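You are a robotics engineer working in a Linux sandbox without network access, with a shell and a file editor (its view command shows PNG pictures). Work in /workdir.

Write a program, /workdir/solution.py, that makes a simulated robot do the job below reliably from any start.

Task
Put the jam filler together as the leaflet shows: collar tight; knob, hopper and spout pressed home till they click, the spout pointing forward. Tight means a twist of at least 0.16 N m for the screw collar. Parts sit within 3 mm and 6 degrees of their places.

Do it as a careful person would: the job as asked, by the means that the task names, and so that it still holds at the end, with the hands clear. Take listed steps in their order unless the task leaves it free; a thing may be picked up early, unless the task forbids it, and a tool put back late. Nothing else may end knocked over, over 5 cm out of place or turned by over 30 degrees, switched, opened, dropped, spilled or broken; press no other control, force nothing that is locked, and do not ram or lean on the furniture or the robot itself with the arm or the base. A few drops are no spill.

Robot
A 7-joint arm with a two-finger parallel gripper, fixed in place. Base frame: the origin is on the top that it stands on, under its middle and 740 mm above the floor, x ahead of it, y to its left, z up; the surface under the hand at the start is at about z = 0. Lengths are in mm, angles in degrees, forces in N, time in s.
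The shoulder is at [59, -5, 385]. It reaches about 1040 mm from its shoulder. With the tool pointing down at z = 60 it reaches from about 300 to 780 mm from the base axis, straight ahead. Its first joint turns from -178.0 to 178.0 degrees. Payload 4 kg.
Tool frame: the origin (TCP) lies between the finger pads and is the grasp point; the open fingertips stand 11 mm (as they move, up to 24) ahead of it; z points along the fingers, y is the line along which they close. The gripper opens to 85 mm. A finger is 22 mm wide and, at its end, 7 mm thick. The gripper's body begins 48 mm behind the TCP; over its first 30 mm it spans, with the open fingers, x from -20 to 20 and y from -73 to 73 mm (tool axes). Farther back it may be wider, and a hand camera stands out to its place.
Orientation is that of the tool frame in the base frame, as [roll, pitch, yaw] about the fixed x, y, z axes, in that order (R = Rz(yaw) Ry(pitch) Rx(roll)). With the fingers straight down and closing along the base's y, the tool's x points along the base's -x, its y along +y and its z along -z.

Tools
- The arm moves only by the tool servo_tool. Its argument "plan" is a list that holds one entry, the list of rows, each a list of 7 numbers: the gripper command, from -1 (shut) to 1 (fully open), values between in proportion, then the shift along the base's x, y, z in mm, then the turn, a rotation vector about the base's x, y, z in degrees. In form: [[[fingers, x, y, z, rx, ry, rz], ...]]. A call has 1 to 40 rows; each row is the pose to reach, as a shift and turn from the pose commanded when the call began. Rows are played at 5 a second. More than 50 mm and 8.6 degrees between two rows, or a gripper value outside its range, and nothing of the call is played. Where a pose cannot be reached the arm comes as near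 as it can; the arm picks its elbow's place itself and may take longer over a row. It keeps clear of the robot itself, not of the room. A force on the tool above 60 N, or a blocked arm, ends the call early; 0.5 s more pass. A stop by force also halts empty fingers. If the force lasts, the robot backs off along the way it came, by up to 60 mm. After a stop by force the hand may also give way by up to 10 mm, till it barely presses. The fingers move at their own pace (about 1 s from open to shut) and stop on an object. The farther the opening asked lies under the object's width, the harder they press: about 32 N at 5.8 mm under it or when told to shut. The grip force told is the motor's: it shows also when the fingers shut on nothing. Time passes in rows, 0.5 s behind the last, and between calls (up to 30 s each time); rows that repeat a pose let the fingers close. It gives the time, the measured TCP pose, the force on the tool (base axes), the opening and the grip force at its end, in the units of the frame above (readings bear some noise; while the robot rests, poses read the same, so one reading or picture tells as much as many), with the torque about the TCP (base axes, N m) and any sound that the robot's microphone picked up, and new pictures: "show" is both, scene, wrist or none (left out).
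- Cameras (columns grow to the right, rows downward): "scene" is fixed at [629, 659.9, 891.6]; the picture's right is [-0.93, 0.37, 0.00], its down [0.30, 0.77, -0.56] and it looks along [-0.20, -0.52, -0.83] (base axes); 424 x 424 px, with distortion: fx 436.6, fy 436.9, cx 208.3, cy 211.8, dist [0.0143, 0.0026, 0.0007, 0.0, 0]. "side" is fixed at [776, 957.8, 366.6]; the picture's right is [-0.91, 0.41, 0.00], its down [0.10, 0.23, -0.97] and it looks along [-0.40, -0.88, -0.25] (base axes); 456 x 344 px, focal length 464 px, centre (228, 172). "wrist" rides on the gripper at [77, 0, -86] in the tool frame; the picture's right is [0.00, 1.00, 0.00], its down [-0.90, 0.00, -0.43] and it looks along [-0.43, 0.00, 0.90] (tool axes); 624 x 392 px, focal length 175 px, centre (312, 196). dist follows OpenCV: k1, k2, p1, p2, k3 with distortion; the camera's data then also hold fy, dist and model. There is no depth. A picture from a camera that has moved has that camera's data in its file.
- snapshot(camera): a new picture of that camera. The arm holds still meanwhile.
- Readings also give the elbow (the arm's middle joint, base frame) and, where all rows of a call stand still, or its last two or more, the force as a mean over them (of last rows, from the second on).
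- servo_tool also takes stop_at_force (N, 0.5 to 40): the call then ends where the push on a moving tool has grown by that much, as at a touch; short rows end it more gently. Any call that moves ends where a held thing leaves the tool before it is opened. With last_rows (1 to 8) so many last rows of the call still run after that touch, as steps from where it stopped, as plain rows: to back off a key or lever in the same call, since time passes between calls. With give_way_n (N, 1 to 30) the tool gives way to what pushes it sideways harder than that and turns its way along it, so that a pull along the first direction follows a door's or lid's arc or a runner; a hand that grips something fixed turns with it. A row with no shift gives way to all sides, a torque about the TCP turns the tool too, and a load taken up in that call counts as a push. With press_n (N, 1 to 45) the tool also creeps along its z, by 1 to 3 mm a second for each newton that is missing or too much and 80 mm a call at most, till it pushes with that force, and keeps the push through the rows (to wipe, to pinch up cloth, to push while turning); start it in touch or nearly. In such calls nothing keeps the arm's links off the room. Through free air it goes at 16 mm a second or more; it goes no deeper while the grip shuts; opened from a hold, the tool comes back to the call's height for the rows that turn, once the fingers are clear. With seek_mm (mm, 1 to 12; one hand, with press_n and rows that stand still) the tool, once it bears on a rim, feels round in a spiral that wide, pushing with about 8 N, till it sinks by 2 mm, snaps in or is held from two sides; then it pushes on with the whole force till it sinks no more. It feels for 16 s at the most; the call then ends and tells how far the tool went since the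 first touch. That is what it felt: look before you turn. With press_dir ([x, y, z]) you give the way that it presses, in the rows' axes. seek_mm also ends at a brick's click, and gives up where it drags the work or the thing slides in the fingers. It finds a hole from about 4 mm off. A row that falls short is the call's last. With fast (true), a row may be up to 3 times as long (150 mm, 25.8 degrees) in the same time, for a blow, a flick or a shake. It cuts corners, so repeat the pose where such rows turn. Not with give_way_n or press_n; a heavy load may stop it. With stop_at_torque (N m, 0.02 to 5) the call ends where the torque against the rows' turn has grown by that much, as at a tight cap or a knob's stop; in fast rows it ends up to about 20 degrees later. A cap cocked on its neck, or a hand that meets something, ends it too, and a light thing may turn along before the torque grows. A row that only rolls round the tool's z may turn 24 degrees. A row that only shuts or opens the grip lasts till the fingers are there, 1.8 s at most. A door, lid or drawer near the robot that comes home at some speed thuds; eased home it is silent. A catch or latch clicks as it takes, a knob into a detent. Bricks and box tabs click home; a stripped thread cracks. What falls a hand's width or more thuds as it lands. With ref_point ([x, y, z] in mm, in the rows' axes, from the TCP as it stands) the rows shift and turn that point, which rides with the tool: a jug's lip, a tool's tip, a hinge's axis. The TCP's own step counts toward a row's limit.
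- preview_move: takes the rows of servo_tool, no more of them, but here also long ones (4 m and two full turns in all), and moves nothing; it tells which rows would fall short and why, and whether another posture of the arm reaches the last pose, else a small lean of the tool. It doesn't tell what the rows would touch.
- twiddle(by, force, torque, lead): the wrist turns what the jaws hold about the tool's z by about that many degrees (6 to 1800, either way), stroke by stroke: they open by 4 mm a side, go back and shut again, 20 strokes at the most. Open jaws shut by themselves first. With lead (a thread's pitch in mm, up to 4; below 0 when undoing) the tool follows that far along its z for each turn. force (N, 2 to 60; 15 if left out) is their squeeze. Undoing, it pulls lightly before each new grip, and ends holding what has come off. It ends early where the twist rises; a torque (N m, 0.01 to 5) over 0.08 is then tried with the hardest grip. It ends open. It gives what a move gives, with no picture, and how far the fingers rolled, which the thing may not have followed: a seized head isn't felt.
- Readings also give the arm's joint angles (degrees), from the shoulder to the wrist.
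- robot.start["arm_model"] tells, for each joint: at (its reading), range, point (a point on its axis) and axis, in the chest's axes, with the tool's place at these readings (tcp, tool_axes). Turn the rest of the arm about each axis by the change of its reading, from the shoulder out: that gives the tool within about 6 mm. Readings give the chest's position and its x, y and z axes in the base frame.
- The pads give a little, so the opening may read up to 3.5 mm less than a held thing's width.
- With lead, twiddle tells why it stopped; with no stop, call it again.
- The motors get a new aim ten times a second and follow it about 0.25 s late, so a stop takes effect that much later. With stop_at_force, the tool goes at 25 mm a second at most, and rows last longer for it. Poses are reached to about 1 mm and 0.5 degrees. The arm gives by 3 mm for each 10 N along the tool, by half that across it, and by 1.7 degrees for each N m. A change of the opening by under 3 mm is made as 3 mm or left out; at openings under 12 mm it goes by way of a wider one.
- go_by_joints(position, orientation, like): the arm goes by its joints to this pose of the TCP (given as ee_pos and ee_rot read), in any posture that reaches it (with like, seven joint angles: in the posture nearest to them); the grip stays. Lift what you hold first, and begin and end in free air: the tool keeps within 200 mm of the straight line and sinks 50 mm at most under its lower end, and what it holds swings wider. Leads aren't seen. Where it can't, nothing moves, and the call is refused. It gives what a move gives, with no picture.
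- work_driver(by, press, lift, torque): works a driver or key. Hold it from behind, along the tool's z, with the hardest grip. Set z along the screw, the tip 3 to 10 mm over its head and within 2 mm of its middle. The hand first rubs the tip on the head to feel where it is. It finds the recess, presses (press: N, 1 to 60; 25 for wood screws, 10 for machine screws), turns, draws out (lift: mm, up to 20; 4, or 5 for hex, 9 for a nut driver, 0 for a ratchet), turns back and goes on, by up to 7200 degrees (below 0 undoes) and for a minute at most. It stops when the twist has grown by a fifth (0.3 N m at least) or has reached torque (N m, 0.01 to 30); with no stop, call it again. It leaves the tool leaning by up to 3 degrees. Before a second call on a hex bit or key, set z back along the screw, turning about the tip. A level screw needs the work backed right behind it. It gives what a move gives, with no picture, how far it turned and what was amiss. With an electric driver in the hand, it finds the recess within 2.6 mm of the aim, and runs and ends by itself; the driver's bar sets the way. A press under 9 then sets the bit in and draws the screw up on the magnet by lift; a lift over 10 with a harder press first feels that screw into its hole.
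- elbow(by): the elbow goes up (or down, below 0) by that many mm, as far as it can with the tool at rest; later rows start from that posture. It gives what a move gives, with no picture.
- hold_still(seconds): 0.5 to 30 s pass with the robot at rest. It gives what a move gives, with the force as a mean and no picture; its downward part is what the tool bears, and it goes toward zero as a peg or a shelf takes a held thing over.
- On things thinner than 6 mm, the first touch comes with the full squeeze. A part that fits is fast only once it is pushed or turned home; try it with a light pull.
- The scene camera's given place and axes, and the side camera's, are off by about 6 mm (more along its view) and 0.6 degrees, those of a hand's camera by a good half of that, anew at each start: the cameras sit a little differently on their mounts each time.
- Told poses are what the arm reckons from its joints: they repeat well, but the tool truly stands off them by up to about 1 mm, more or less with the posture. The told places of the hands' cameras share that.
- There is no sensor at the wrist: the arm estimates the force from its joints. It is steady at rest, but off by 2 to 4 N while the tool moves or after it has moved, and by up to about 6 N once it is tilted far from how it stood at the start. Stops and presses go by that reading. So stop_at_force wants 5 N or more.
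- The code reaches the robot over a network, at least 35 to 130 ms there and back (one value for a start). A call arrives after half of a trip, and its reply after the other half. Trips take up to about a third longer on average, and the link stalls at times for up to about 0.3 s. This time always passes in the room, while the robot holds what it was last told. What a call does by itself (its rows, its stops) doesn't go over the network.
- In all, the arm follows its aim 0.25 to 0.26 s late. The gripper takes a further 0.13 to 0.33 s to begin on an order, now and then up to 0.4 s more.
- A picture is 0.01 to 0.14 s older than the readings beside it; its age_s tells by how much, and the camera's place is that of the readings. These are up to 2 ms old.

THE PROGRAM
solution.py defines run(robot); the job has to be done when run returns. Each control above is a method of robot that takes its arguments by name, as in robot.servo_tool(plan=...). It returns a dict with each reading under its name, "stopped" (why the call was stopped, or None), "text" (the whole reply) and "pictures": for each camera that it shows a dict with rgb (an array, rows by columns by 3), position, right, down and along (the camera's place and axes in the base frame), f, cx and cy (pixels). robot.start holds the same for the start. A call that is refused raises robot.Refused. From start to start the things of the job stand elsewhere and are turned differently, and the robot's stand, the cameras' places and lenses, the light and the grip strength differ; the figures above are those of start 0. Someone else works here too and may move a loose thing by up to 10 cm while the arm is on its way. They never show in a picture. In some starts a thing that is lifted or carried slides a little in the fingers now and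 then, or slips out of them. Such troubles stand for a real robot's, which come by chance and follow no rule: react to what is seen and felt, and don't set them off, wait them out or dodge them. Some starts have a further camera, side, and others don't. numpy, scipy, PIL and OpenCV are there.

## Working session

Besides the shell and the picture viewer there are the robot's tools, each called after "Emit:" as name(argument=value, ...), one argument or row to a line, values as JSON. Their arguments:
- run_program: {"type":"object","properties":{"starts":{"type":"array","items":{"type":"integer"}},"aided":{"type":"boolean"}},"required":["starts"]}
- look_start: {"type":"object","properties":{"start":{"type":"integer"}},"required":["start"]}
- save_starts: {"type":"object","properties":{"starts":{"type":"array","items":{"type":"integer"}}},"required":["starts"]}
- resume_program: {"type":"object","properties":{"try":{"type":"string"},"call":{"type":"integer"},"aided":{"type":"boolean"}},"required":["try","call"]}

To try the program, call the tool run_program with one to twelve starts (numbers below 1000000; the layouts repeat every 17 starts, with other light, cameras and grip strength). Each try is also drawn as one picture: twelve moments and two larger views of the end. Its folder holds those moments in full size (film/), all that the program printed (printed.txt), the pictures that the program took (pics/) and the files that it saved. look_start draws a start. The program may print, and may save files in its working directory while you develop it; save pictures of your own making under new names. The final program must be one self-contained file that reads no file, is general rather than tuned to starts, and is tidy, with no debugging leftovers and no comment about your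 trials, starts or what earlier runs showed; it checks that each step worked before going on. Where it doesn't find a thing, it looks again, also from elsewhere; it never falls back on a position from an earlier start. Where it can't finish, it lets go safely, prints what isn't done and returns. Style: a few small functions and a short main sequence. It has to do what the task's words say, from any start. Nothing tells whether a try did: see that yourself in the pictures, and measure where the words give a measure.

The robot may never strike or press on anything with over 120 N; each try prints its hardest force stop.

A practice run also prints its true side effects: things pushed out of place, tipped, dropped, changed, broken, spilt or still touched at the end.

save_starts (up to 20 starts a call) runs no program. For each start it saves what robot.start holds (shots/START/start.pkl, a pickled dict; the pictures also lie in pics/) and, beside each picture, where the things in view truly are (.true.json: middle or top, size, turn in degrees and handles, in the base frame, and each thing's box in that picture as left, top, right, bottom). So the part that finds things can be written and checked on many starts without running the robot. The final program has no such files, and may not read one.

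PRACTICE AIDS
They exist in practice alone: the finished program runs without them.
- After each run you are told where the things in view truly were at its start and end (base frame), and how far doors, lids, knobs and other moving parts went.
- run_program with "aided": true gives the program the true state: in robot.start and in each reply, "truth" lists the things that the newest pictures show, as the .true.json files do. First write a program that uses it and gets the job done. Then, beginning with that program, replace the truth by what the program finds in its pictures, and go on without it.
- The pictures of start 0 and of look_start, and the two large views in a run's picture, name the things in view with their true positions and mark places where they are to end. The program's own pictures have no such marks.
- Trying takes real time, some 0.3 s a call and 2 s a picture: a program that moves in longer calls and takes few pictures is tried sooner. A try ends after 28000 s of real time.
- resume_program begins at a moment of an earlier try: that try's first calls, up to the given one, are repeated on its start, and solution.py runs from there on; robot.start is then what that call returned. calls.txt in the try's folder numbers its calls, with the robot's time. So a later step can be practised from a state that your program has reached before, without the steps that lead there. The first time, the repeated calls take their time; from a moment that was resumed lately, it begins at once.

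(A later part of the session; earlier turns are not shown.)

Emit:
run_program(
  starts=[1009,1010,1011,1012,1013,1014,1015,1016],
)

```text
start 1009: the program ran to its end; ended at 726 s after 345 calls; force stops 0; side effects: none; picture: runs/039_start1009/film.png
truly, at the start (base frame, mm): jam filler base middle [483.0, 23.0, 53.0], turned -138.0 degrees; spring middle [621.0, -8.0, 18.0], turned -15.0 degrees; plunger middle [320.0, -1.0, 42.0], turned 174.0 degrees; valve ball middle [474.0, 180.0, 9.0], turned 25.0 degrees; hopper lid middle [361.0, 236.0, 17.0], turned 112.0 degrees; screw collar middle [387.0, 97.0, 9.0], turned -168.0 degrees; red plunger knob middle [323.0, -129.0, 14.0], turned 118.0 degrees; spout middle [584.0, 320.0, 7.0], turned -63.0 degrees; jam hopper middle [689.0, 115.0, 60.0], turned 44.0 degrees; parts holder middle [637.0, 169.0, 13.0], turned -136.0 degrees
truly, at the end (base frame, mm): jam filler base middle [483.0, 23.0, 53.0], turned -138.0 degrees; spring middle [465.0, 7.0, 63.0], turned -24.0 degrees; plunger middle [464.0, 7.0, 123.0], turned -180.0 degrees; hopper lid middle [524.0, 61.0, 155.0], turned 105.0 degrees; screw collar middle [464.0, 6.0, 102.0], turned -165.0 degrees; red plunger knob middle [464.0, 7.0, 167.0], turned 116.0 degrees; spout middle [411.0, -7.0, 74.0], turned -137.0 degrees; jam hopper middle [524.0, 60.0, 95.0], turned -6.0 degrees; parts holder middle [637.0, 169.0, 13.0], turned -136.0 degrees; leaflet middle [661.0, -157.0, 133.0], turned -134.0 degrees; gingerbread chimney middle [283.0, -184.0, 20.0], turned -135.0 degrees
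The jam filler is put together.

start 1010: the program ran to its end; ended at 746 s after 353 calls; force stops 0; side effects: none; picture: runs/039_start1010/film.png
truly, at the start (base frame, mm): jam filler base middle [265.0, -650.0, 53.0], turned 140.0 degrees; spring middle [317.0, -556.0, 18.0], turned -67.0 degrees; plunger middle [145.0, -674.0, 42.0], turned -42.0 degrees; valve ball middle [263.0, -466.0, 9.0], turned -48.0 degrees; hopper lid middle [492.0, -501.0, 17.0], turned -146.0 degrees; screw collar middle [30.0, -565.0, 9.0], turned 136.0 degrees; red plunger knob middle [433.0, -604.0, 14.0], turned 144.0 degrees; spout middle [347.0, -433.0, 7.0], turned -46.0 degrees; jam hopper middle [394.0, -814.0, 50.0], turned 100.0 degrees; gingerbread chimney middle [28.0, -424.0, 20.0], turned 135.0 degrees; gingerbread wall middle [-47.0, -337.0, 40.0], turned 135.0 degrees; door gable middle [-107.0, -397.0, 62.0], turned 135.0 degrees; gingerbread wall middle [-77.0, -367.0, 40.0], turned 135.0 degrees; gingerbread roof middle [84.0, -317.0, 10.0], turned 135.0 degrees; window gable middle [-136.0, -426.0, 62.0], turned 135.0 degrees; biscuit rack middle [-92.0, -382.0, 10.0], turned 135.0 degrees
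truly, at the end (base frame, mm): jam filler base middle [265.0, -650.0, 53.0], turned 140.0 degrees; spring middle [247.0, -634.0, 63.0], turned -65.0 degrees; plunger middle [246.0, -633.0, 123.0], turned -38.0 degrees; valve ball middle [306.0, -686.0, 35.0], turned 2.0 degrees; hopper lid middle [308.0, -686.0, 155.0], turned -146.0 degrees; screw collar middle [246.0, -634.0, 102.0], turned 144.0 degrees; red plunger knob middle [246.0, -633.0, 167.0], turned 137.0 degrees; spout middle [227.0, -582.0, 74.0], turned 140.0 degrees; jam hopper middle [307.0, -686.0, 95.0], turned -100.0 degrees; leaflet middle [37.0, -791.0, 133.0], turned 135.0 degrees; parts holder middle [382.0, -756.0, 13.0], turned 135.0 degrees; gingerbread chimney middle [28.0, -424.0, 20.0], turned 135.0 degrees
knob: the knob isn't where it was
The jam filler is put together.

start 1011: the program ran to its end; ended at 895 s after 408 calls; force stops 0; side effects: none; picture: runs/039_start1011/film.png
truly, at the start (base frame, mm): jam filler base middle [365.0, 541.0, 53.0], turned -114.0 degrees; spring middle [237.0, 372.0, 18.0], turned 62.0 degrees; plunger middle [239.0, 624.0, 42.0], turned 95.0 degrees; valve ball middle [143.0, 789.0, 9.0], turned 79.0 degrees; hopper lid middle [88.0, 673.0, 17.0], turned 66.0 degrees; screw collar middle [222.0, 521.0, 9.0], turned -15.0 degrees; red plunger knob middle [116.0, 407.0, 14.0], turned -119.0 degrees; spout middle [128.0, 514.0, 7.0], turned -85.0 degrees; jam hopper middle [342.0, 744.0, 60.0], turned -135.0 degrees
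truly, at the end (base frame, mm): jam filler base middle [365.0, 541.0, 53.0], turned -114.0 degrees; spring middle [354.0, 517.0, 63.0], turned 62.0 degrees; plunger middle [355.0, 518.0, 123.0], turned 99.0 degrees; hopper lid middle [388.0, 590.0, 155.0], turned 54.0 degrees; screw collar middle [355.0, 518.0, 102.0], turned -8.0 degrees; red plunger knob middle [355.0, 518.0, 167.0], turned -127.0 degrees; spout middle [311.0, 485.0, 74.0], turned -114.0 degrees; jam hopper middle [388.0, 591.0, 95.0], turned 84.0 degrees; leaflet middle [583.0, 513.0, 133.0], turned -91.0 degrees; parts holder middle [326.0, 733.0, 13.0], turned -92.0 degrees; gingerbread chimney middle [330.0, 270.0, 20.0], turned -90.0 degrees; door gable middle [406.0, 155.0, 62.0], turned -90.0 degrees; window gable middle [448.0, 155.0, 62.0], turned -90.0 degrees; gingerbread wall middle [364.0, 155.0, 40.0], turned -90.0 degrees
spout: the spout left the fingers
The jam filler is put together.

start 1012: the program ran to its end; ended at 892 s after 410 calls; force stops 0; side effects: none; picture: runs/039_start1012/film.png
truly, at the start (base frame, mm): jam filler base middle [586.0, -377.0, 53.0], turned 165.0 degrees; spring middle [372.0, -447.0, 18.0], turned 97.0 degrees; plunger middle [425.0, -189.0, 42.0], turned -94.0 degrees; valve ball middle [535.0, -257.0, 9.0], turned 176.0 degrees; hopper lid middle [652.0, -159.0, 17.0], turned -84.0 degrees; screw collar middle [535.0, -146.0, 9.0], turned -47.0 degrees; red plunger knob middle [395.0, -249.0, 14.0], turned -35.0 degrees; spout middle [738.0, -147.0, 8.0], turned -152.0 degrees; jam hopper middle [796.0, -269.0, 60.0], turned -77.0 degrees; gingerbread chimney middle [270.0, -330.0, 20.0], turned 180.0 degrees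; leaflet middle [539.0, -584.0, 133.0], turned -180.0 degrees; door gable middle [155.0, -406.0, 62.0], turned 180.0 degrees; window gable middle [155.0, -448.0, 62.0], turned 180.0 degrees; gingerbread wall middle [155.0, -364.0, 40.0], turned 180.0 degrees; gingerbread wall middle [155.0, -322.0, 40.0], turned 180.0 degrees; biscuit rack middle [155.0, -385.0, 10.0], turned 180.0 degrees
truly, at the end (base frame, mm): jam filler base middle [586.0, -377.0, 53.0], turned 165.0 degrees; spring middle [563.0, -373.0, 63.0], turned 106.0 degrees; plunger middle [562.0, -371.0, 123.0], turned -95.0 degrees; valve ball middle [641.0, -392.0, 35.0], turned 157.0 degrees; hopper lid middle [640.0, -392.0, 155.0], turned -84.0 degrees; screw collar middle [562.0, -371.0, 102.0], turned -79.0 degrees; red plunger knob middle [562.0, -371.0, 167.0], turned -39.0 degrees; spout middle [523.0, -334.0, 74.0], turned 164.0 degrees; jam hopper middle [640.0, -391.0, 95.0], turned 164.0 degrees; leaflet middle [539.0, -584.0, 133.0], turned -180.0 degrees; parts holder middle [773.0, -251.0, 13.0], turned -169.0 degrees; gingerbread chimney middle [270.0, -330.0, 20.0], turned 180.0 degrees
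spout: the spout left the fingers
The jam filler is put together.

start 1013: the program ran to its end; ended at 740 s after 343 calls; force stops 0; side effects: none; picture: runs/039_start1013/film.png
truly, at the start (base frame, mm): jam filler base middle [647.0, 237.0, 53.0], turned -135.0 degrees; spring middle [497.0, 287.0, 18.0], turned 88.0 degrees; plunger middle [532.0, 103.0, 42.0], turned 53.0 degrees; valve ball middle [746.0, 461.0, 9.0], turned 165.0 degrees; hopper lid middle [561.0, 415.0, 17.0], turned -149.0 degrees; screw collar middle [700.0, 141.0, 9.0], turned -150.0 degrees; red plunger knob middle [476.0, 204.0, 14.0], turned -42.0 degrees; spout middle [440.0, 362.0, 7.0], turned 151.0 degrees; jam hopper middle [810.0, 329.0, 60.0], turned 45.0 degrees; gingerbread chimney middle [424.0, 28.0, 20.0], turned -135.0 degrees; door gable middle [397.0, -107.0, 62.0], turned -135.0 degrees; window gable middle [426.0, -137.0, 62.0], turned -135.0 degrees; gingerbread wall middle [367.0, -77.0, 40.0], turned -135.0 degrees; gingerbread wall middle [337.0, -47.0, 40.0], turned -135.0 degrees; biscuit rack middle [382.0, -92.0, 10.0], turned -135.0 degrees; leaflet middle [791.0, 36.0, 133.0], turned -135.0 degrees
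truly, at the end (base frame, mm): jam filler base middle [647.0, 237.0, 53.0], turned -135.0 degrees; spring middle [629.0, 219.0, 63.0], turned 72.0 degrees; plunger middle [629.0, 219.0, 123.0], turned 57.0 degrees; hopper lid middle [686.0, 275.0, 155.0], turned -150.0 degrees; screw collar middle [629.0, 219.0, 102.0], turned -143.0 degrees; red plunger knob middle [629.0, 219.0, 167.0], turned -35.0 degrees; spout middle [576.0, 203.0, 74.0], turned -132.0 degrees; jam hopper middle [686.0, 276.0, 95.0], turned 106.0 degrees; leaflet middle [791.0, 36.0, 133.0], turned -135.0 degrees; parts holder middle [756.0, 382.0, 13.0], turned -135.0 degrees; gingerbread chimney middle [424.0, 28.0, 20.0], turned -135.0 degrees; gingerbread roof middle [318.0, 84.0, 10.0], turned -135.0 degrees
The jam filler is put together.

start 1014: the program ran to its end; ended at 854 s after 374 calls; force stops 0; side effects: none; picture: runs/039_start1014/film.png
truly, at the start (base frame, mm): jam filler base middle [520.0, 29.0, 53.0], turned -136.0 degrees; spring middle [347.0, -24.0, 18.0], turned 107.0 degrees; plunger middle [376.0, -111.0, 42.0], turned 92.0 degrees; valve ball middle [578.0, -45.0, 9.0], turned 138.0 degrees; hopper lid middle [402.0, 188.0, 17.0], turned 170.0 degrees; screw collar middle [232.0, 66.0, 9.0], turned 82.0 degrees; red plunger knob middle [441.0, -131.0, 14.0], turned 136.0 degrees; spout middle [538.0, 322.0, 7.0], turned -17.0 degrees; jam hopper middle [699.0, 120.0, 60.0], turned 57.0 degrees; door gable middle [255.0, -319.0, 62.0], turned -135.0 degrees; window gable middle [285.0, -349.0, 62.0], turned -135.0 degrees; gingerbread wall middle [226.0, -289.0, 40.0], turned -135.0 degrees; gingerbread chimney middle [283.0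, -184.0, 20.0], turned -135.0 degrees; gingerbread wall middle [196.0, -260.0, 40.0], turned -135.0 degrees; biscuit rack middle [240.0, -304.0, 10.0], turned -135.0 degrees; gingerbread roof middle [176.0, -128.0, 10.0], turned -135.0 degrees
truly, at the end (base frame, mm): jam filler base middle [520.0, 29.0, 53.0], turned -136.0 degrees; spring middle [503.0, 13.0, 63.0], turned 113.0 degrees; plunger middle [502.0, 12.0, 123.0], turned 85.0 degrees; valve ball middle [561.0, 68.0, 35.0], turned 145.0 degrees; hopper lid middle [560.0, 68.0, 155.0], turned 166.0 degrees; screw collar middle [502.0, 12.0, 102.0], turned 76.0 degrees; red plunger knob middle [502.0, 12.0, 167.0], turned 132.0 degrees; spout middle [449.0, -3.0, 74.0], turned -136.0 degrees; jam hopper middle [559.0, 67.0, 95.0], turned 40.0 degrees; parts holder middle [636.0, 161.0, 13.0], turned -123.0 degrees; leaflet middle [664.0, -160.0, 133.0], turned -136.0 degrees; gingerbread chimney middle [283.0, -184.0, 20.0], turned -135.0 degrees
The jam filler is put together.

start 1015: the program ran to its end; ended at 953 s after 411 calls; force stops 0; side effects: none; picture: runs/039_start1015/film.png
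truly, at the start (base frame, mm): jam filler base middle [298.0, 623.0, 53.0], turned -87.0 degrees; spring middle [140.0, 492.0, 18.0], turned -38.0 degrees; plunger middle [235.0, 460.0, 42.0], turned -55.0 degrees; valve ball middle [122.0, 729.0, 9.0], turned 85.0 degrees; hopper lid middle [83.0, 593.0, 17.0], turned 120.0 degrees; screw collar middle [299.0, 434.0, 9.0], turned 12.0 degrees; red plunger knob middle [382.0, 465.0, 14.0], turned -58.0 degrees; spout middle [131.0, 815.0, 11.0], turned 175.0 degrees; jam hopper middle [275.0, 792.0, 60.0], turned 174.0 degrees; door gable middle [356.0, 205.0, 62.0], turned -90.0 degrees; window gable middle [398.0, 205.0, 62.0], turned -90.0 degrees; gingerbread wall middle [314.0, 205.0, 40.0], turned -90.0 degrees; gingerbread wall middle [272.0, 205.0, 40.0], turned -90.0 degrees; gingerbread chimney middle [280.0, 320.0, 20.0], turned -90.0 degrees; biscuit rack middle [335.0, 205.0, 10.0], turned -90.0 degrees; gingerbread roof middle [165.0, 284.0, 10.0], turned -90.0 degrees
truly, at the end (base frame, mm): jam filler base middle [298.0, 623.0, 53.0], turned -87.0 degrees; spring middle [299.0, 598.0, 63.0], turned -32.0 degrees; plunger middle [299.0, 598.0, 123.0], turned -59.0 degrees; valve ball middle [295.0, 677.0, 35.0], turned -18.0 degrees; hopper lid middle [295.0, 679.0, 155.0], turned 113.0 degrees; screw collar middle [299.0, 598.0, 102.0], turned 14.0 degrees; red plunger knob middle [299.0, 598.0, 167.0], turned -66.0 degrees; spout middle [275.0, 550.0, 74.0], turned -89.0 degrees; jam hopper middle [295.0, 678.0, 95.0], turned 71.0 degrees; leaflet middle [537.0, 574.0, 133.0], turned -91.0 degrees; parts holder middle [265.0, 805.0, 13.0], turned -90.0 degrees; gingerbread chimney middle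 [280.0, 320.0, 20.0], turned -90.0 degrees; gingerbread roof middle [165.0, 284.0, 10.0], turned -90.0 degrees
spout: the fingers closed to 19.9 mm on the spout
spout: the spout left the fingers
The jam filler is put together.

start 1016: the program ran to its end; ended at 938 s after 414 calls; force stops 0; side effects: none; picture: runs/039_start1016/film.png
truly, at the start (base frame, mm): jam filler base middle [315.0, 483.0, 53.0], turned -88.0 degrees; spring middle [425.0, 390.0, 18.0], turned -97.0 degrees; plunger middle [436.0, 441.0, 42.0], turned 144.0 degrees; valve ball middle [134.0, 656.0, 9.0], turned 82.0 degrees; hopper lid middle [156.0, 409.0, 17.0], turned 28.0 degrees; screw collar middle [179.0, 287.0, 9.0], turned -150.0 degrees; red plunger knob middle [344.0, 272.0, 14.0], turned -49.0 degrees; spout middle [393.0, 733.0, -13.0], turned 171.0 degrees; jam hopper middle [390.0, 655.0, 60.0], turned 90.0 degrees
truly, at the end (base frame, mm): jam filler base middle [315.0, 483.0, 53.0], turned -88.0 degrees; spring middle [315.0, 459.0, 63.0], turned -111.0 degrees; plunger middle [316.0, 458.0, 123.0], turned 141.0 degrees; valve ball middle [312.0, 539.0, 35.0], turned 105.0 degrees; hopper lid middle [313.0, 539.0, 155.0], turned 14.0 degrees; screw collar middle [315.0, 458.0, 102.0], turned -147.0 degrees; red plunger knob middle [316.0, 458.0, 167.0], turned -40.0 degrees; spout middle [290.0, 409.0, 74.0], turned -87.0 degrees; jam hopper middle [313.0, 538.0, 95.0], turned -121.0 degrees; leaflet middle [575.0, 456.0, 133.0], turned -90.0 degrees; parts holder middle [315.0, 654.0, 13.0], turned -90.0 degrees; gingerbread chimney middle [330.0, 170.0, 20.0], turned -90.0 degrees
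The jam filler is put together.
```

View /workdir/runs/039_start1015/film.png

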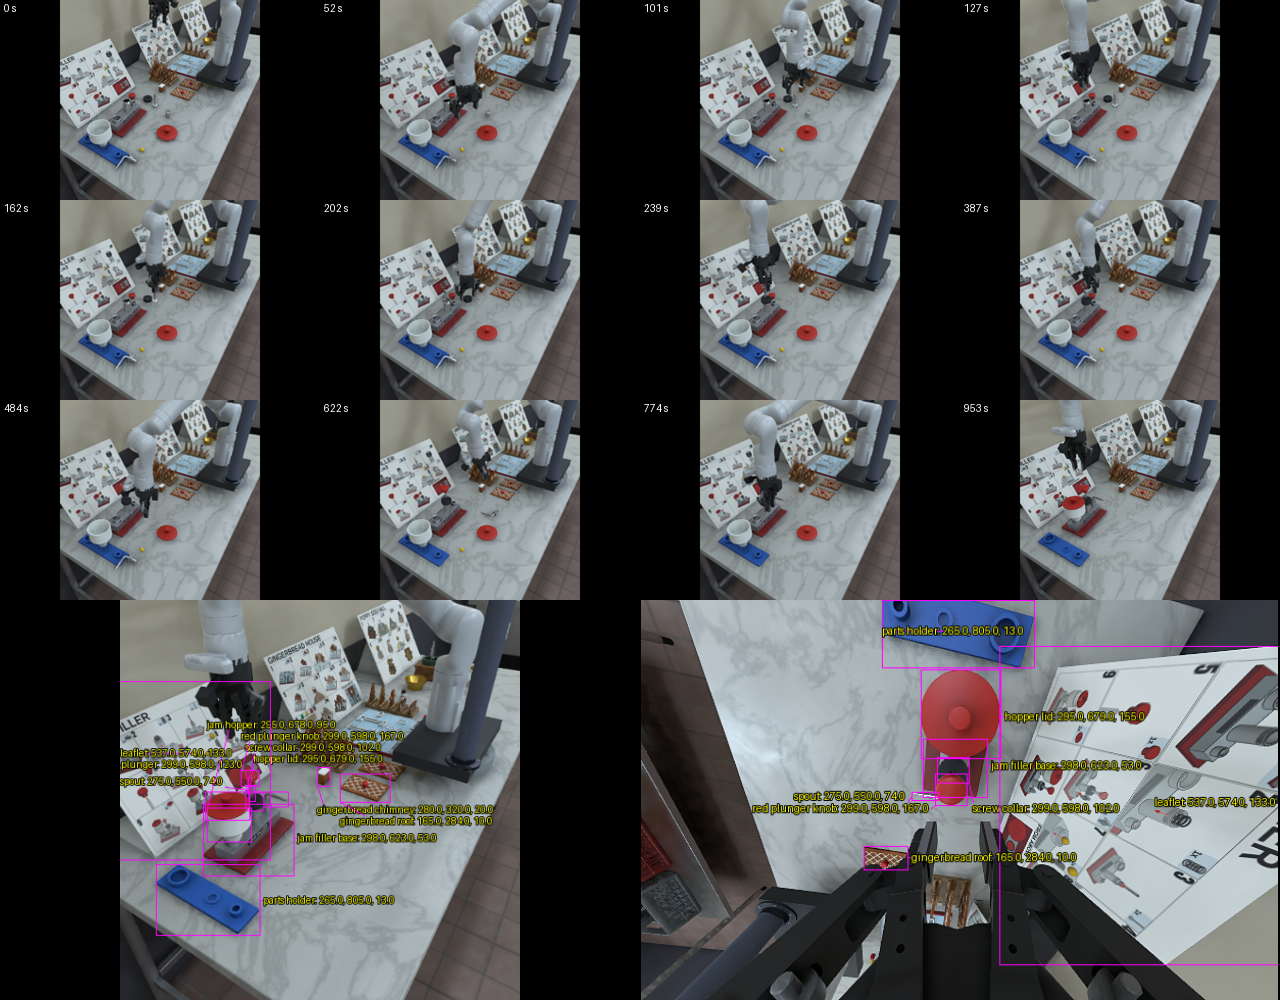

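View /workdir/runs/039_start1011/film.png

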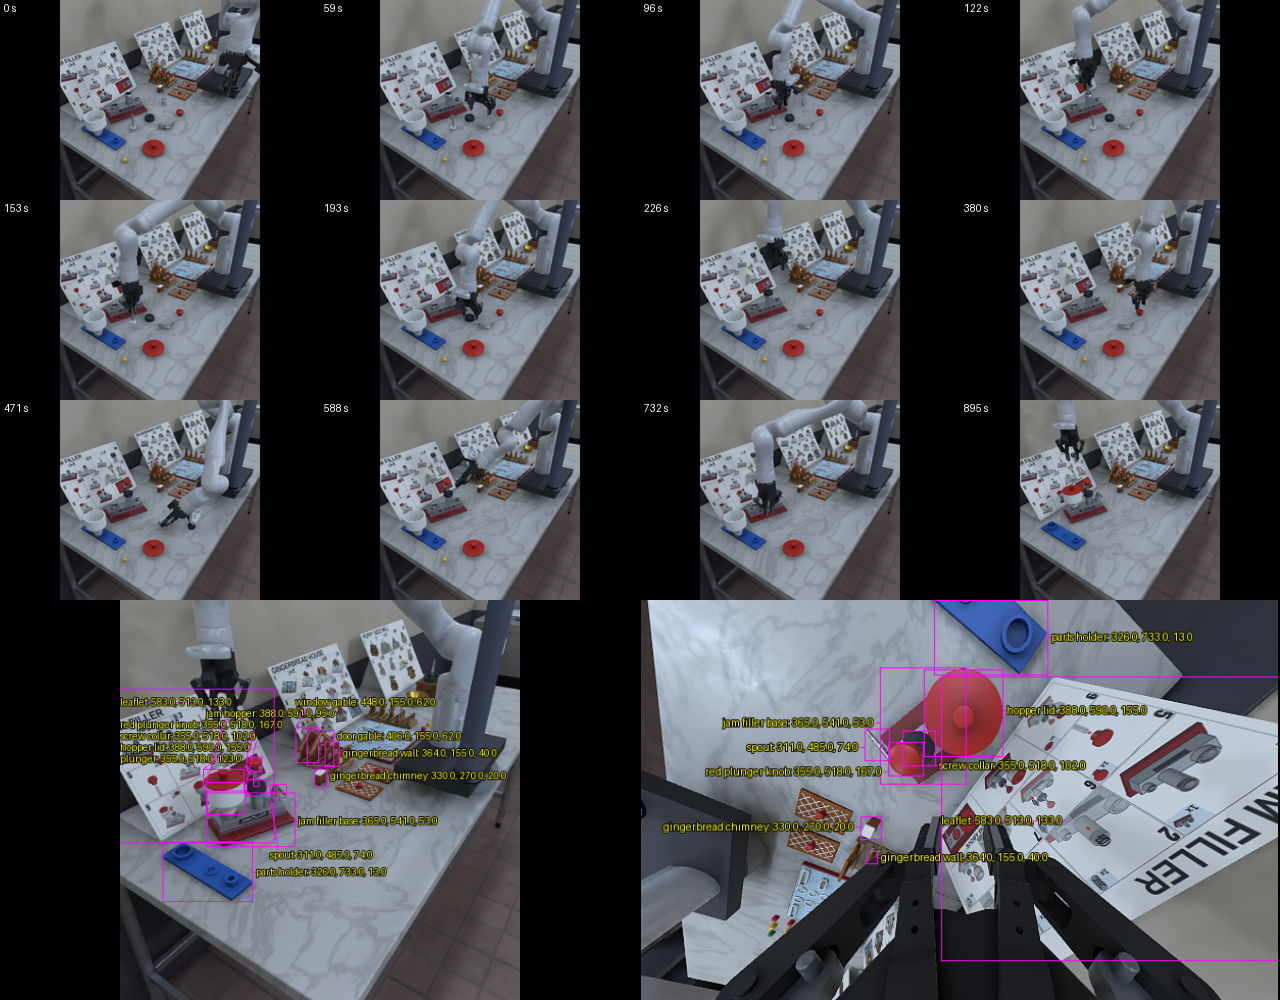

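```bash
cd /workdir && ls runs/039_start1011 && for s in 1011 1012 1015; do echo == $s; cat runs/039_start$s/printed.txt; done; sed -n 1,12p runs/039_start1011/calls.txt
```

```text
calls.txt
film
film.png
pics
printed.txt
solution.py
== 1011
spout: the spout left the fingers
The jam filler is put together.
== 1012
spout: the spout left the fingers
The jam filler is put together.
== 1015
spout: the fingers closed to 19.9 mm on the spout
spout: the spout left the fingers
The jam filler is put together.
1 1.0 s servo_tool
2 4.6 s servo_tool
3 4.7 s snapshot
4 7.1 s servo_tool
5 7.2 s snapshot
6 9.4 s servo_tool
7 9.5 s snapshot
8 11.7 s servo_tool
9 11.8 s snapshot
10 14.2 s servo_tool
11 14.3 s snapshot
12 16.6 s servo_tool
```

```bash
cd /workdir && python dev/lint.py; grep -n "open(\|pickle\|truth\|np.save\|imwrite\|note(" solution.py; sed -n 1,30p solution.py; wc -l src/*.py
```

```text
long pick 27
long push_clear 28
[]
821:        self.note(robot.start)
823:    def note(self, reply):
835:            self.note(self.robot.servo_tool(plan=[np.round(rows, 3).tolist()], **options))
1509:        reply = arm.note(arm.robot.twiddle(by=600 * way, force=30, torque=0.3 if way > 0 else 0.6, lead=3 * way))
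"""Puts the jam filler together: spring, plunger, collar, knob, spout, ball, hopper, lid.

Lengths are in mm, angles in degrees, forces in N. A pose is a 4 x 4 matrix.
"""
from collections import namedtuple
from contextlib import suppress
from copy import copy
from functools import cache, cached_property
from itertools import islice, pairwise, product
from operator import itemgetter

import cv2
import numpy as np
from scipy.optimize import least_squares
from scipy.spatial import cKDTree
from scipy.spatial.distance import cdist
from scipy.spatial.transform import Rotation

X, Y, Z = np.eye(3)
SHOULDER = np.array([60.0, 0, 385])
UPPER_ARM, FOREARM, HAND = 421, 314, 310
REACH = 726  # from the shoulder to the wrist
CAMERA = np.array([77.0, 0, -86])  # in the tool frame


# ---------------------------------------------------------------- geometry

def squared(v):
    return np.einsum("...i,...i", v, v)

  284 src/a_geometry.py
  119 src/b_vision.py
  231 src/c_find.py
   80 src/d_scene.py
  175 src/e_arm.py
  116 src/f_plan.py
  643 src/g_job.py
 1648 total
```

```bash
cd /workdir && n=$(grep -n "^def survey" solution.py | cut -d: -f1); sed -n "$((n-25)),$((n+260))p" solution.py
```

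```text
                views.append(arm.look())
    if len(views) < 2:
        raise Trouble("there is no room to look from")
    return views


def take_stock(scene, views, middle, names, fallen):
    """Searches the views for things and notes those that show. Less evidence does for a part, which gets a close look later."""
    for name in names:
        frame, evidence = search(name, views, scene, middle, 520 if fallen or name == "base" else 370, fallen)
        if evidence > ENOUGH[name] * (0.45 if name in SEATS else 1):
            scene.frames[name] = frame


def map_obstacles(arm, scene, views, middle):
    """Corrects the hand camera's place by the views, and takes from them what the hand has to keep clear of."""
    pairs = feature_matches(views)
    arm.fix = arm.fix + calibrate(pairs)
    for view in views:
        view.correct(arm.fix)
    points, miss, sine = triangulate(pairs)
    scene.others = STAND + find_leaflet(points[(abs(miss) < 1) & (sine > 0.12)])
    scene.clutter = cKDTree(find_clutter(views, middle))


def survey(arm, scene, name):
    """Finds the base, the parts and what else stands about."""
    arm.grip(85)
    for middle in islice(likely_middles(arm.robot.start["pictures"]["scene"]), 4):
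        views = overview(arm, scene, middle, 150)
        map_obstacles(arm, scene, views, middle)
        take_stock(scene, views, middle, [name], False)
        if name in scene.frames:
            scene.views, middle = views, heart_of(scene, name)
            scene.clutter = cKDTree(find_clutter(views, middle))
            take_stock(scene, views, middle, [other for other in ENOUGH if other != name], False)
            close = look_at(arm, scene, to_world(scene.frames[name], [0, -70, 20]), (0, 35, 35, 35))
            map_obstacles(arm, scene, views + close, middle)
            return refit_base(arm, scene, close)
    raise Trouble("the filler's base wasn't found")


def look_at(arm, scene, point, slants):
    views = []
    for slant in slants:
        arm.travel(viewpoint(scene, arm, point, slant, views), scene)
        views.append(arm.look())
    return views


def heart_of(scene, name):
    return to_world(scene.frames[name], SHAPES[name].heart)


def look_closely(arm, scene, name):
    """Looks for a part where it was last seen, then round about. Tells whether it is about where it was."""
    place = heart_of(scene, name)
    views = look_at(arm, scene, place, (0, 40, 40) if name == "spout" else (0, 40))
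    frame, evidence = search(name, views, scene, place, 60 if name == "spout" else 20, True)
    if evidence < ENOUGH[name] + 0.06:
        frame, evidence = max((frame, evidence), search(name, views, scene, place, 180, True), key=itemgetter(1))
    others = [fit_anyhow(scene, name, start, views) for start in (frame, scene.frames[name])]
    if evidence < ENOUGH[name]:
        others += [search_anyhow(name, views, scene, spot) for spot in (place, to_world(frame, SHAPES[name].heart))]
    leaning, better = max(others, key=itemgetter(1))
    unlike = angle_between(leaning[:3, 2], frame[:3, 2]) > 10 or np.linalg.norm((leaning - frame)[:3, 3]) > 6
    if better > 1.3 * evidence and (unlike or evidence < ENOUGH[name]):
        frame, evidence = leaning, better
    if evidence < ENOUGH[name]:
        del scene.frames[name]
        return False
    scene.frames[name] = frame
    return np.linalg.norm(heart_of(scene, name) - place) < 25


def locate(arm, scene, name):
    """Finds a loose part from close by, looking over the whole place again where it isn't near."""
    for x, y, spread in ((0, -60, 150), (0, -120, 220), (280, -100, 150), (-280, -100, 150), (0, -300, 150), (0, -60, 80)):
        if name not in scene.frames:
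            middle = to_world(scene.frames["base"], (x, y, 0))
            take_stock(scene, overview(arm, scene, middle, spread), middle, [name], True)
        if any(name in scene.frames and look_closely(arm, scene, name) for _ in range(3)):
            return
    raise Trouble(f"the {name} wasn't found")


def covers_of(arm, scene, name):
    """What may hide a thing from the camera."""
    return scene.things([name, arm.held]) + ([(SHAPES[arm.held], arm.tool @ arm.hold)] if arm.held else [])


def refit_base(arm, scene, views):
    """Takes the base's place, and with it that of the parts on it, from new views. Returns the change."""
    shape, old, covers = SHAPES["base"], scene.frames["base"], covers_of(arm, scene, "base")
    if sum(in_sight(shape, old, view, covers) for view in views) < 0.18:
        return np.eye(4)
    frame, evidence = refit(shape, old, views, steps_of([X, Y, 0.7 * Z], [0.3 * Z]), steps_of([4 * X, 4 * Y], [2 * Z]), covers)
    if evidence < 0.2:
        frame, evidence = max((frame, evidence), search("base", views, scene, old[:3, 3], 150), key=itemgetter(1))
    if evidence < ENOUGH["base"]:
        raise Trouble("the base isn't in sight")
    change = frame @ np.linalg.inv(old)
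    for name in ["base", *scene.fitted]:
        scene.frames[name] = change @ scene.frames[name]
    return change


def refit_rod(arm, scene, views):
    """Takes the place of the plunger, which has some play in the barrel, from new views."""
    frame, evidence = fit(SHAPES["plunger"], scene.frames["plunger"], views, steps_of([0.7 * X, 0.7 * Y]),
                          covers_of(arm, scene, "plunger"), 0.01)
    if evidence > ENOUGH["plunger"]:
        scene.frames["plunger"] = frame


def refit_held(arm, view):
    """Takes from a view how the held part sits. One view tells no depth, so a slide is taken to have gone down."""
    x, y, z = arm.tool[:3, :3].T
    shape, frame = SHAPES[arm.held], arm.tool @ arm.hold
    axis, rolls = frame[:3, 2], arm.held == "spout"
    if rolls and arm.gap < 21.3:
        frame, _ = fit_on_flats(frame, view)
    else:
        frame, _ = refit(shape, frame, [view], steps_of([0.7 * x, 0.4 * y, 0.4 * z], [3 * axis if rolls else 0.5 * y]),
                         steps_of([0.5 * x, 0.4 * y, 4 * np.cross(y, np.cross(y, Z))], [6 * axis if rolls else 1.5 * y]))
    arm.hold = np.linalg.inv(arm.tool) @ frame


def fit_on_flats(frame, view):
    """Fits the held spout whose hexagon has rolled onto its flats, either way round."""
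    closing, axis = view.tool[:3, 1], frame[:3, 2]
    out, askew = np.cross(closing, axis), bearing(closing @ frame[:3, :3]) % 60
    starts = [moved(frame @ pose(axes=turn(roll * Z)), shift * out) for roll in (askew, askew - 60) if abs(roll) < 45 for shift in (-3, 0, 3)]
    steps = steps_of([1.5 * out, 0.4 * closing, 1.5 * axis], [2 * axis, 2 * closing])
    return max((fit(SHAPES["spout"], start, [view], steps, stiffness=0.005) for start in starts), key=itemgetter(1))


# ---------------------------------------------------------------- handling

# In the base's frame, whose front faces -y: a part's x, the heights of its foot where it meets its seat,
# where it may be let go and where it ends, and the step in which it is tried round about when it bears on the rim.
Seat = namedtuple("Seat", "x mouth free end step")
SEATS = {"spring": Seat(24, 105, 91, 45, 2.5), "plunger": Seat(24, 105, 81, 81, 2), "collar": Seat(24, 152, 99, 93.5, 1.5),
         "knob": Seat(24, 165, 153, 153, 1.5), "spout": Seat(72, 60, 51, 44, 1.5), "ball": Seat(-56, 66, 62, 26, 3),
         "hopper": Seat(-56, 60, 45, 45, 1.8), "lid": Seat(-56, 145, 138, 138, 2.2)}
ON_ROD = ("collar", "knob")
SUNK = ("spring", "ball")  # these show only from above
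THREAD = 12  # how much higher the collar may rest while it is loose

# Where a seat is felt for, in steps toward the camera, where a picture tells least, and across. Each round has a new look.
LATTICE = sorted(((i + j % 2 / 2, 0.87 * j) for i in range(-4, 5) for j in range(-2, 3)), key=lambda p: np.hypot(p[0] / 2.3, p[1]))
PROBES = LATTICE[:9], LATTICE[:1] + LATTICE[9:23]


def seat_frame(scene, name, height, spin=0):
    return scene.frames["base"] @ pose((SEATS[name].x, 0, height), turn(spin * Z))


def spin_of(scene, frame):
    """How far a part is turned from the base, by the way round that keeps the spout's nozzle off the barrel."""
    return wrap(bearing(frame[:3, 0]) - bearing(scene.frames["base"][:3, 0]) - 90) + 90


def seats(scene, name):
    """The frames in which a part may be let go in its seat, and their costs. The spout's nozzle has to stay off the barrel."""
    spins = np.arange(-15, 181, 15) if name == "spout" else np.arange(0, 360, 15)
    return (np.array([seat_frame(scene, name, SEATS[name].free, spin) for spin in spins]),
            (name == "spout") * ((spins != 0) * 3 + abs(spins) / 60))


def seat_plan(scene, name, frame):
    """How to take a part from a frame to its seat when its turn has come, or None. The hopper needs an upright hand."""
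    earlier = set(list(SEATS)[:list(SEATS).index(name)]) - scene.fitted
    later = scene.changed({**scene.frames, **{part: seat_frame(scene, part, SEATS[part].end) for part in earlier}})
    return best_plan(later, name, frame, *seats(scene, name), 20 if name == "hopper" else 56)


def pick(arm, scene, name, grasp):
    """Takes a part, after a last look from right above it, and lifts it clear."""
    shape, frame, heart = SHAPES[name], scene.frames[name], heart_of(scene, name)
    tool = frame @ grasp.tool
    lowest = to_world(tool, np.concatenate(finger_links(grasp.width)))[:, 2].min()
    above = (to_world(frame, shape.skin)[:, 2].max() - lowest + 18) * Z
    arm.grip(grasp.width + OPEN_BY)
    arm.travel(moved(tool @ pose(-grasp.run_in * Z), above), scene)
    view = arm.look()
    seen, evidence = fit(shape, frame, [view], freedom_of(shape, frame, True) / 2, covers_of(arm, scene, name))
    if evidence < 0.1 or np.linalg.norm(np.cross(to_world(seen, shape.heart) - heart, unit(heart - view.eye))) > 4.5:
        raise Trouble(f"the {name} isn't where it was")
    frame = moved(frame, (to_world(seen, shape.heart) - heart) / 2 * shape.round)
    tool = frame @ grasp.tool
    entry = tool @ pose(-grasp.run_in * Z) if grasp.run_in else moved(tool, 8 * Z)
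    if arm.line(entry, stop_at_force=10) or arm.line(tool, 4, stop_at_force=10):
        raise Trouble(f"the fingers met something on the way to the {name}")
    arm.settle(tool)
    arm.grip(0)
    if abs(arm.gap - grasp.width) > 4:
        raise Trouble(f"the fingers closed to {arm.gap} mm on the {name}")
    hold = np.linalg.inv(arm.tool) @ frame
    arm.held, arm.hold, arm.taken_with = name, moved(hold, Y * (np.linalg.inv(grasp.tool)[1, 3] - hold[1, 3])), tool
    arm.clicked = False
    if arm.line(moved(arm.tool, 12 * Z), 4, stop_at_force=12):
        let_go(arm, scene)
        raise Trouble(f"the {name} is stuck")
    arm.line(moved(arm.tool, 20 * Z), 10)


def let_go(arm, scene):
    """Opens the fingers a little and draws them back clear of the part."""
    name, arm.held = arm.held, None
    scene.frames[name] = arm.tool @ arm.hold
    arm.grip(arm.gap + RELEASE_BY)
    fingers, shares = to_world(arm.tool, np.concatenate(finger_links(arm.gap))), np.linspace(0.1, 1, 10)[:, None, None]
    paths = fingers - shares * 40 * arm.tool[:3, 2], fingers + shares * 40 * Z
    back, up = (min(1, *(shape.distance(to_local(frame, path)).min() for shape, frame in scene.things())) for path in paths)
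    arm.line(moved(arm.tool, -40 * arm.tool[:3, 2] if back >= up else 40 * Z), 10)


def seat_tool(arm, scene, name):
    """The easiest tool pose for letting go of the part in its seat, the way that it sits in the fingers."""
    frames, costs = seats(scene, name)
    tools = frames @ np.linalg.inv(arm.hold)
    costs = (costs + np.minimum(strain(scene, tools, arm.gap, arm.gap + RELEASE_BY, name), 60) + 100 * (posture(tools)[1] < 0)
             + np.linalg.norm(rotation_vector(tools[:, :3, :3] @ arm.tool[:3, :3].T), axis=1) / 60)
    return tools[costs.argmin()]


def aim(arm, scene, name):
    """Brings the held part right over its seat. Returns the tool's pose for letting it go."""
    depth = SEATS[name].mouth - SEATS[name].free
    arm.travel(moved(seat_tool(arm, scene, name), (depth + 55) * Z), scene)
    for height in (14, 3):
        view = arm.look()
        refit_held(arm, view)
        refit_base(arm, scene, [view])
        tool = seat_tool(arm, scene, name)
        if name in ON_ROD:
            refit_rod(arm, scene, [view])
            tool = moved(tool, (to_world(scene.frames["plunger"], 84 * Z) - to_world(tool @ arm.hold, 0 * Z)) * [1, 1, 0])
        above = moved(tool, (depth + height) * Z)
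        near = np.linalg.norm((tool - arm.tool)[:2, 3]) < 10 and np.abs(tool - arm.tool)[:3, :3].max() < 0.35
        arm.line(above) if near else arm.travel(above, scene)
    return tool


def lower(arm, name, tool):
    """Lowers the held part into its seat, or lifts it again if it bears on the rim. Tells whether it went in."""
    seat = SEATS[name]
    depth, last = seat.mouth - seat.free, max(seat.end - seat.free, -4) - 1.5
    arm.settle(moved(tool, (depth + 3) * Z))
    heights = [*np.arange(depth + 1, max(depth - 9, last), -2), *np.arange(depth - 11, last, -4), last, last]
    arm.follow([moved(tool, height * Z) for height in heights], stop_at_force=7)
    if arm.tool[2, 3] - tool[2, 3] <= (2 if name in SUNK else min(7, depth / 2)):
        return True
    arm.line(moved(arm.tool, (tool[2, 3] + depth + 4 - arm.tool[2, 3]) * Z))
    return False


def insert(arm, scene, name):
    """Gets the held part into its seat."""
    for probes in PROBES:
        tool = aim(arm, scene, name)
        aside = unit(np.array([np.cross(tool[:3, 1], -Z), tool[:3, 1] * [1, 1, 0]])) * SEATS[name].step
        if any(lower(arm, name, moved(tool, probe @ aside)) for probe in np.array(probes)):
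            return
    raise Trouble(f"the {name} doesn't go in")


def seen_seated(arm, scene, name, slants):
    """Looks whether a part sits in its seat, and notes how."""
    shape, seat, sunk = SHAPES[name], SEATS[name], name in SUNK
    scene.frames[name] = seat_frame(scene, name, seat.end)
    views = look_at(arm, scene, to_world(scene.frames[name], shape.skin[:, 2].max() * Z), slants)
    refit_base(arm, scene, views)
    frames = np.array([seat_frame(scene, name, seat.end + rise, spin) for rise in range(THREAD + 1 if name == "collar" else 1)
                       for spin in range(0, 360, 360 if shape.round else 3)])
    expected = frames[rough_match(shape, frames, views, 1).argmax()]
    steps = steps_of([X, Y, Z / 2 if sunk else 3 * Z], [] if shape.round else [2 * X, 2 * Y, 3 * Z])
    frame, evidence = fit(shape, expected, views, steps, covers_of(arm, scene, name), 0.005)
    coloured = shape.colour == "steel" or paint_match(shape, frame[None], views)[0] > 0.3
    scene.frames[name] = frame
    return coloured and evidence > 0.13 and (sunk or np.linalg.norm((frame - expected)[:3, 3]) < 3)


def check_seat(arm, scene, name):
    """Makes sure that a part sits in its seat, by a second look where the first doesn't show it."""
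```

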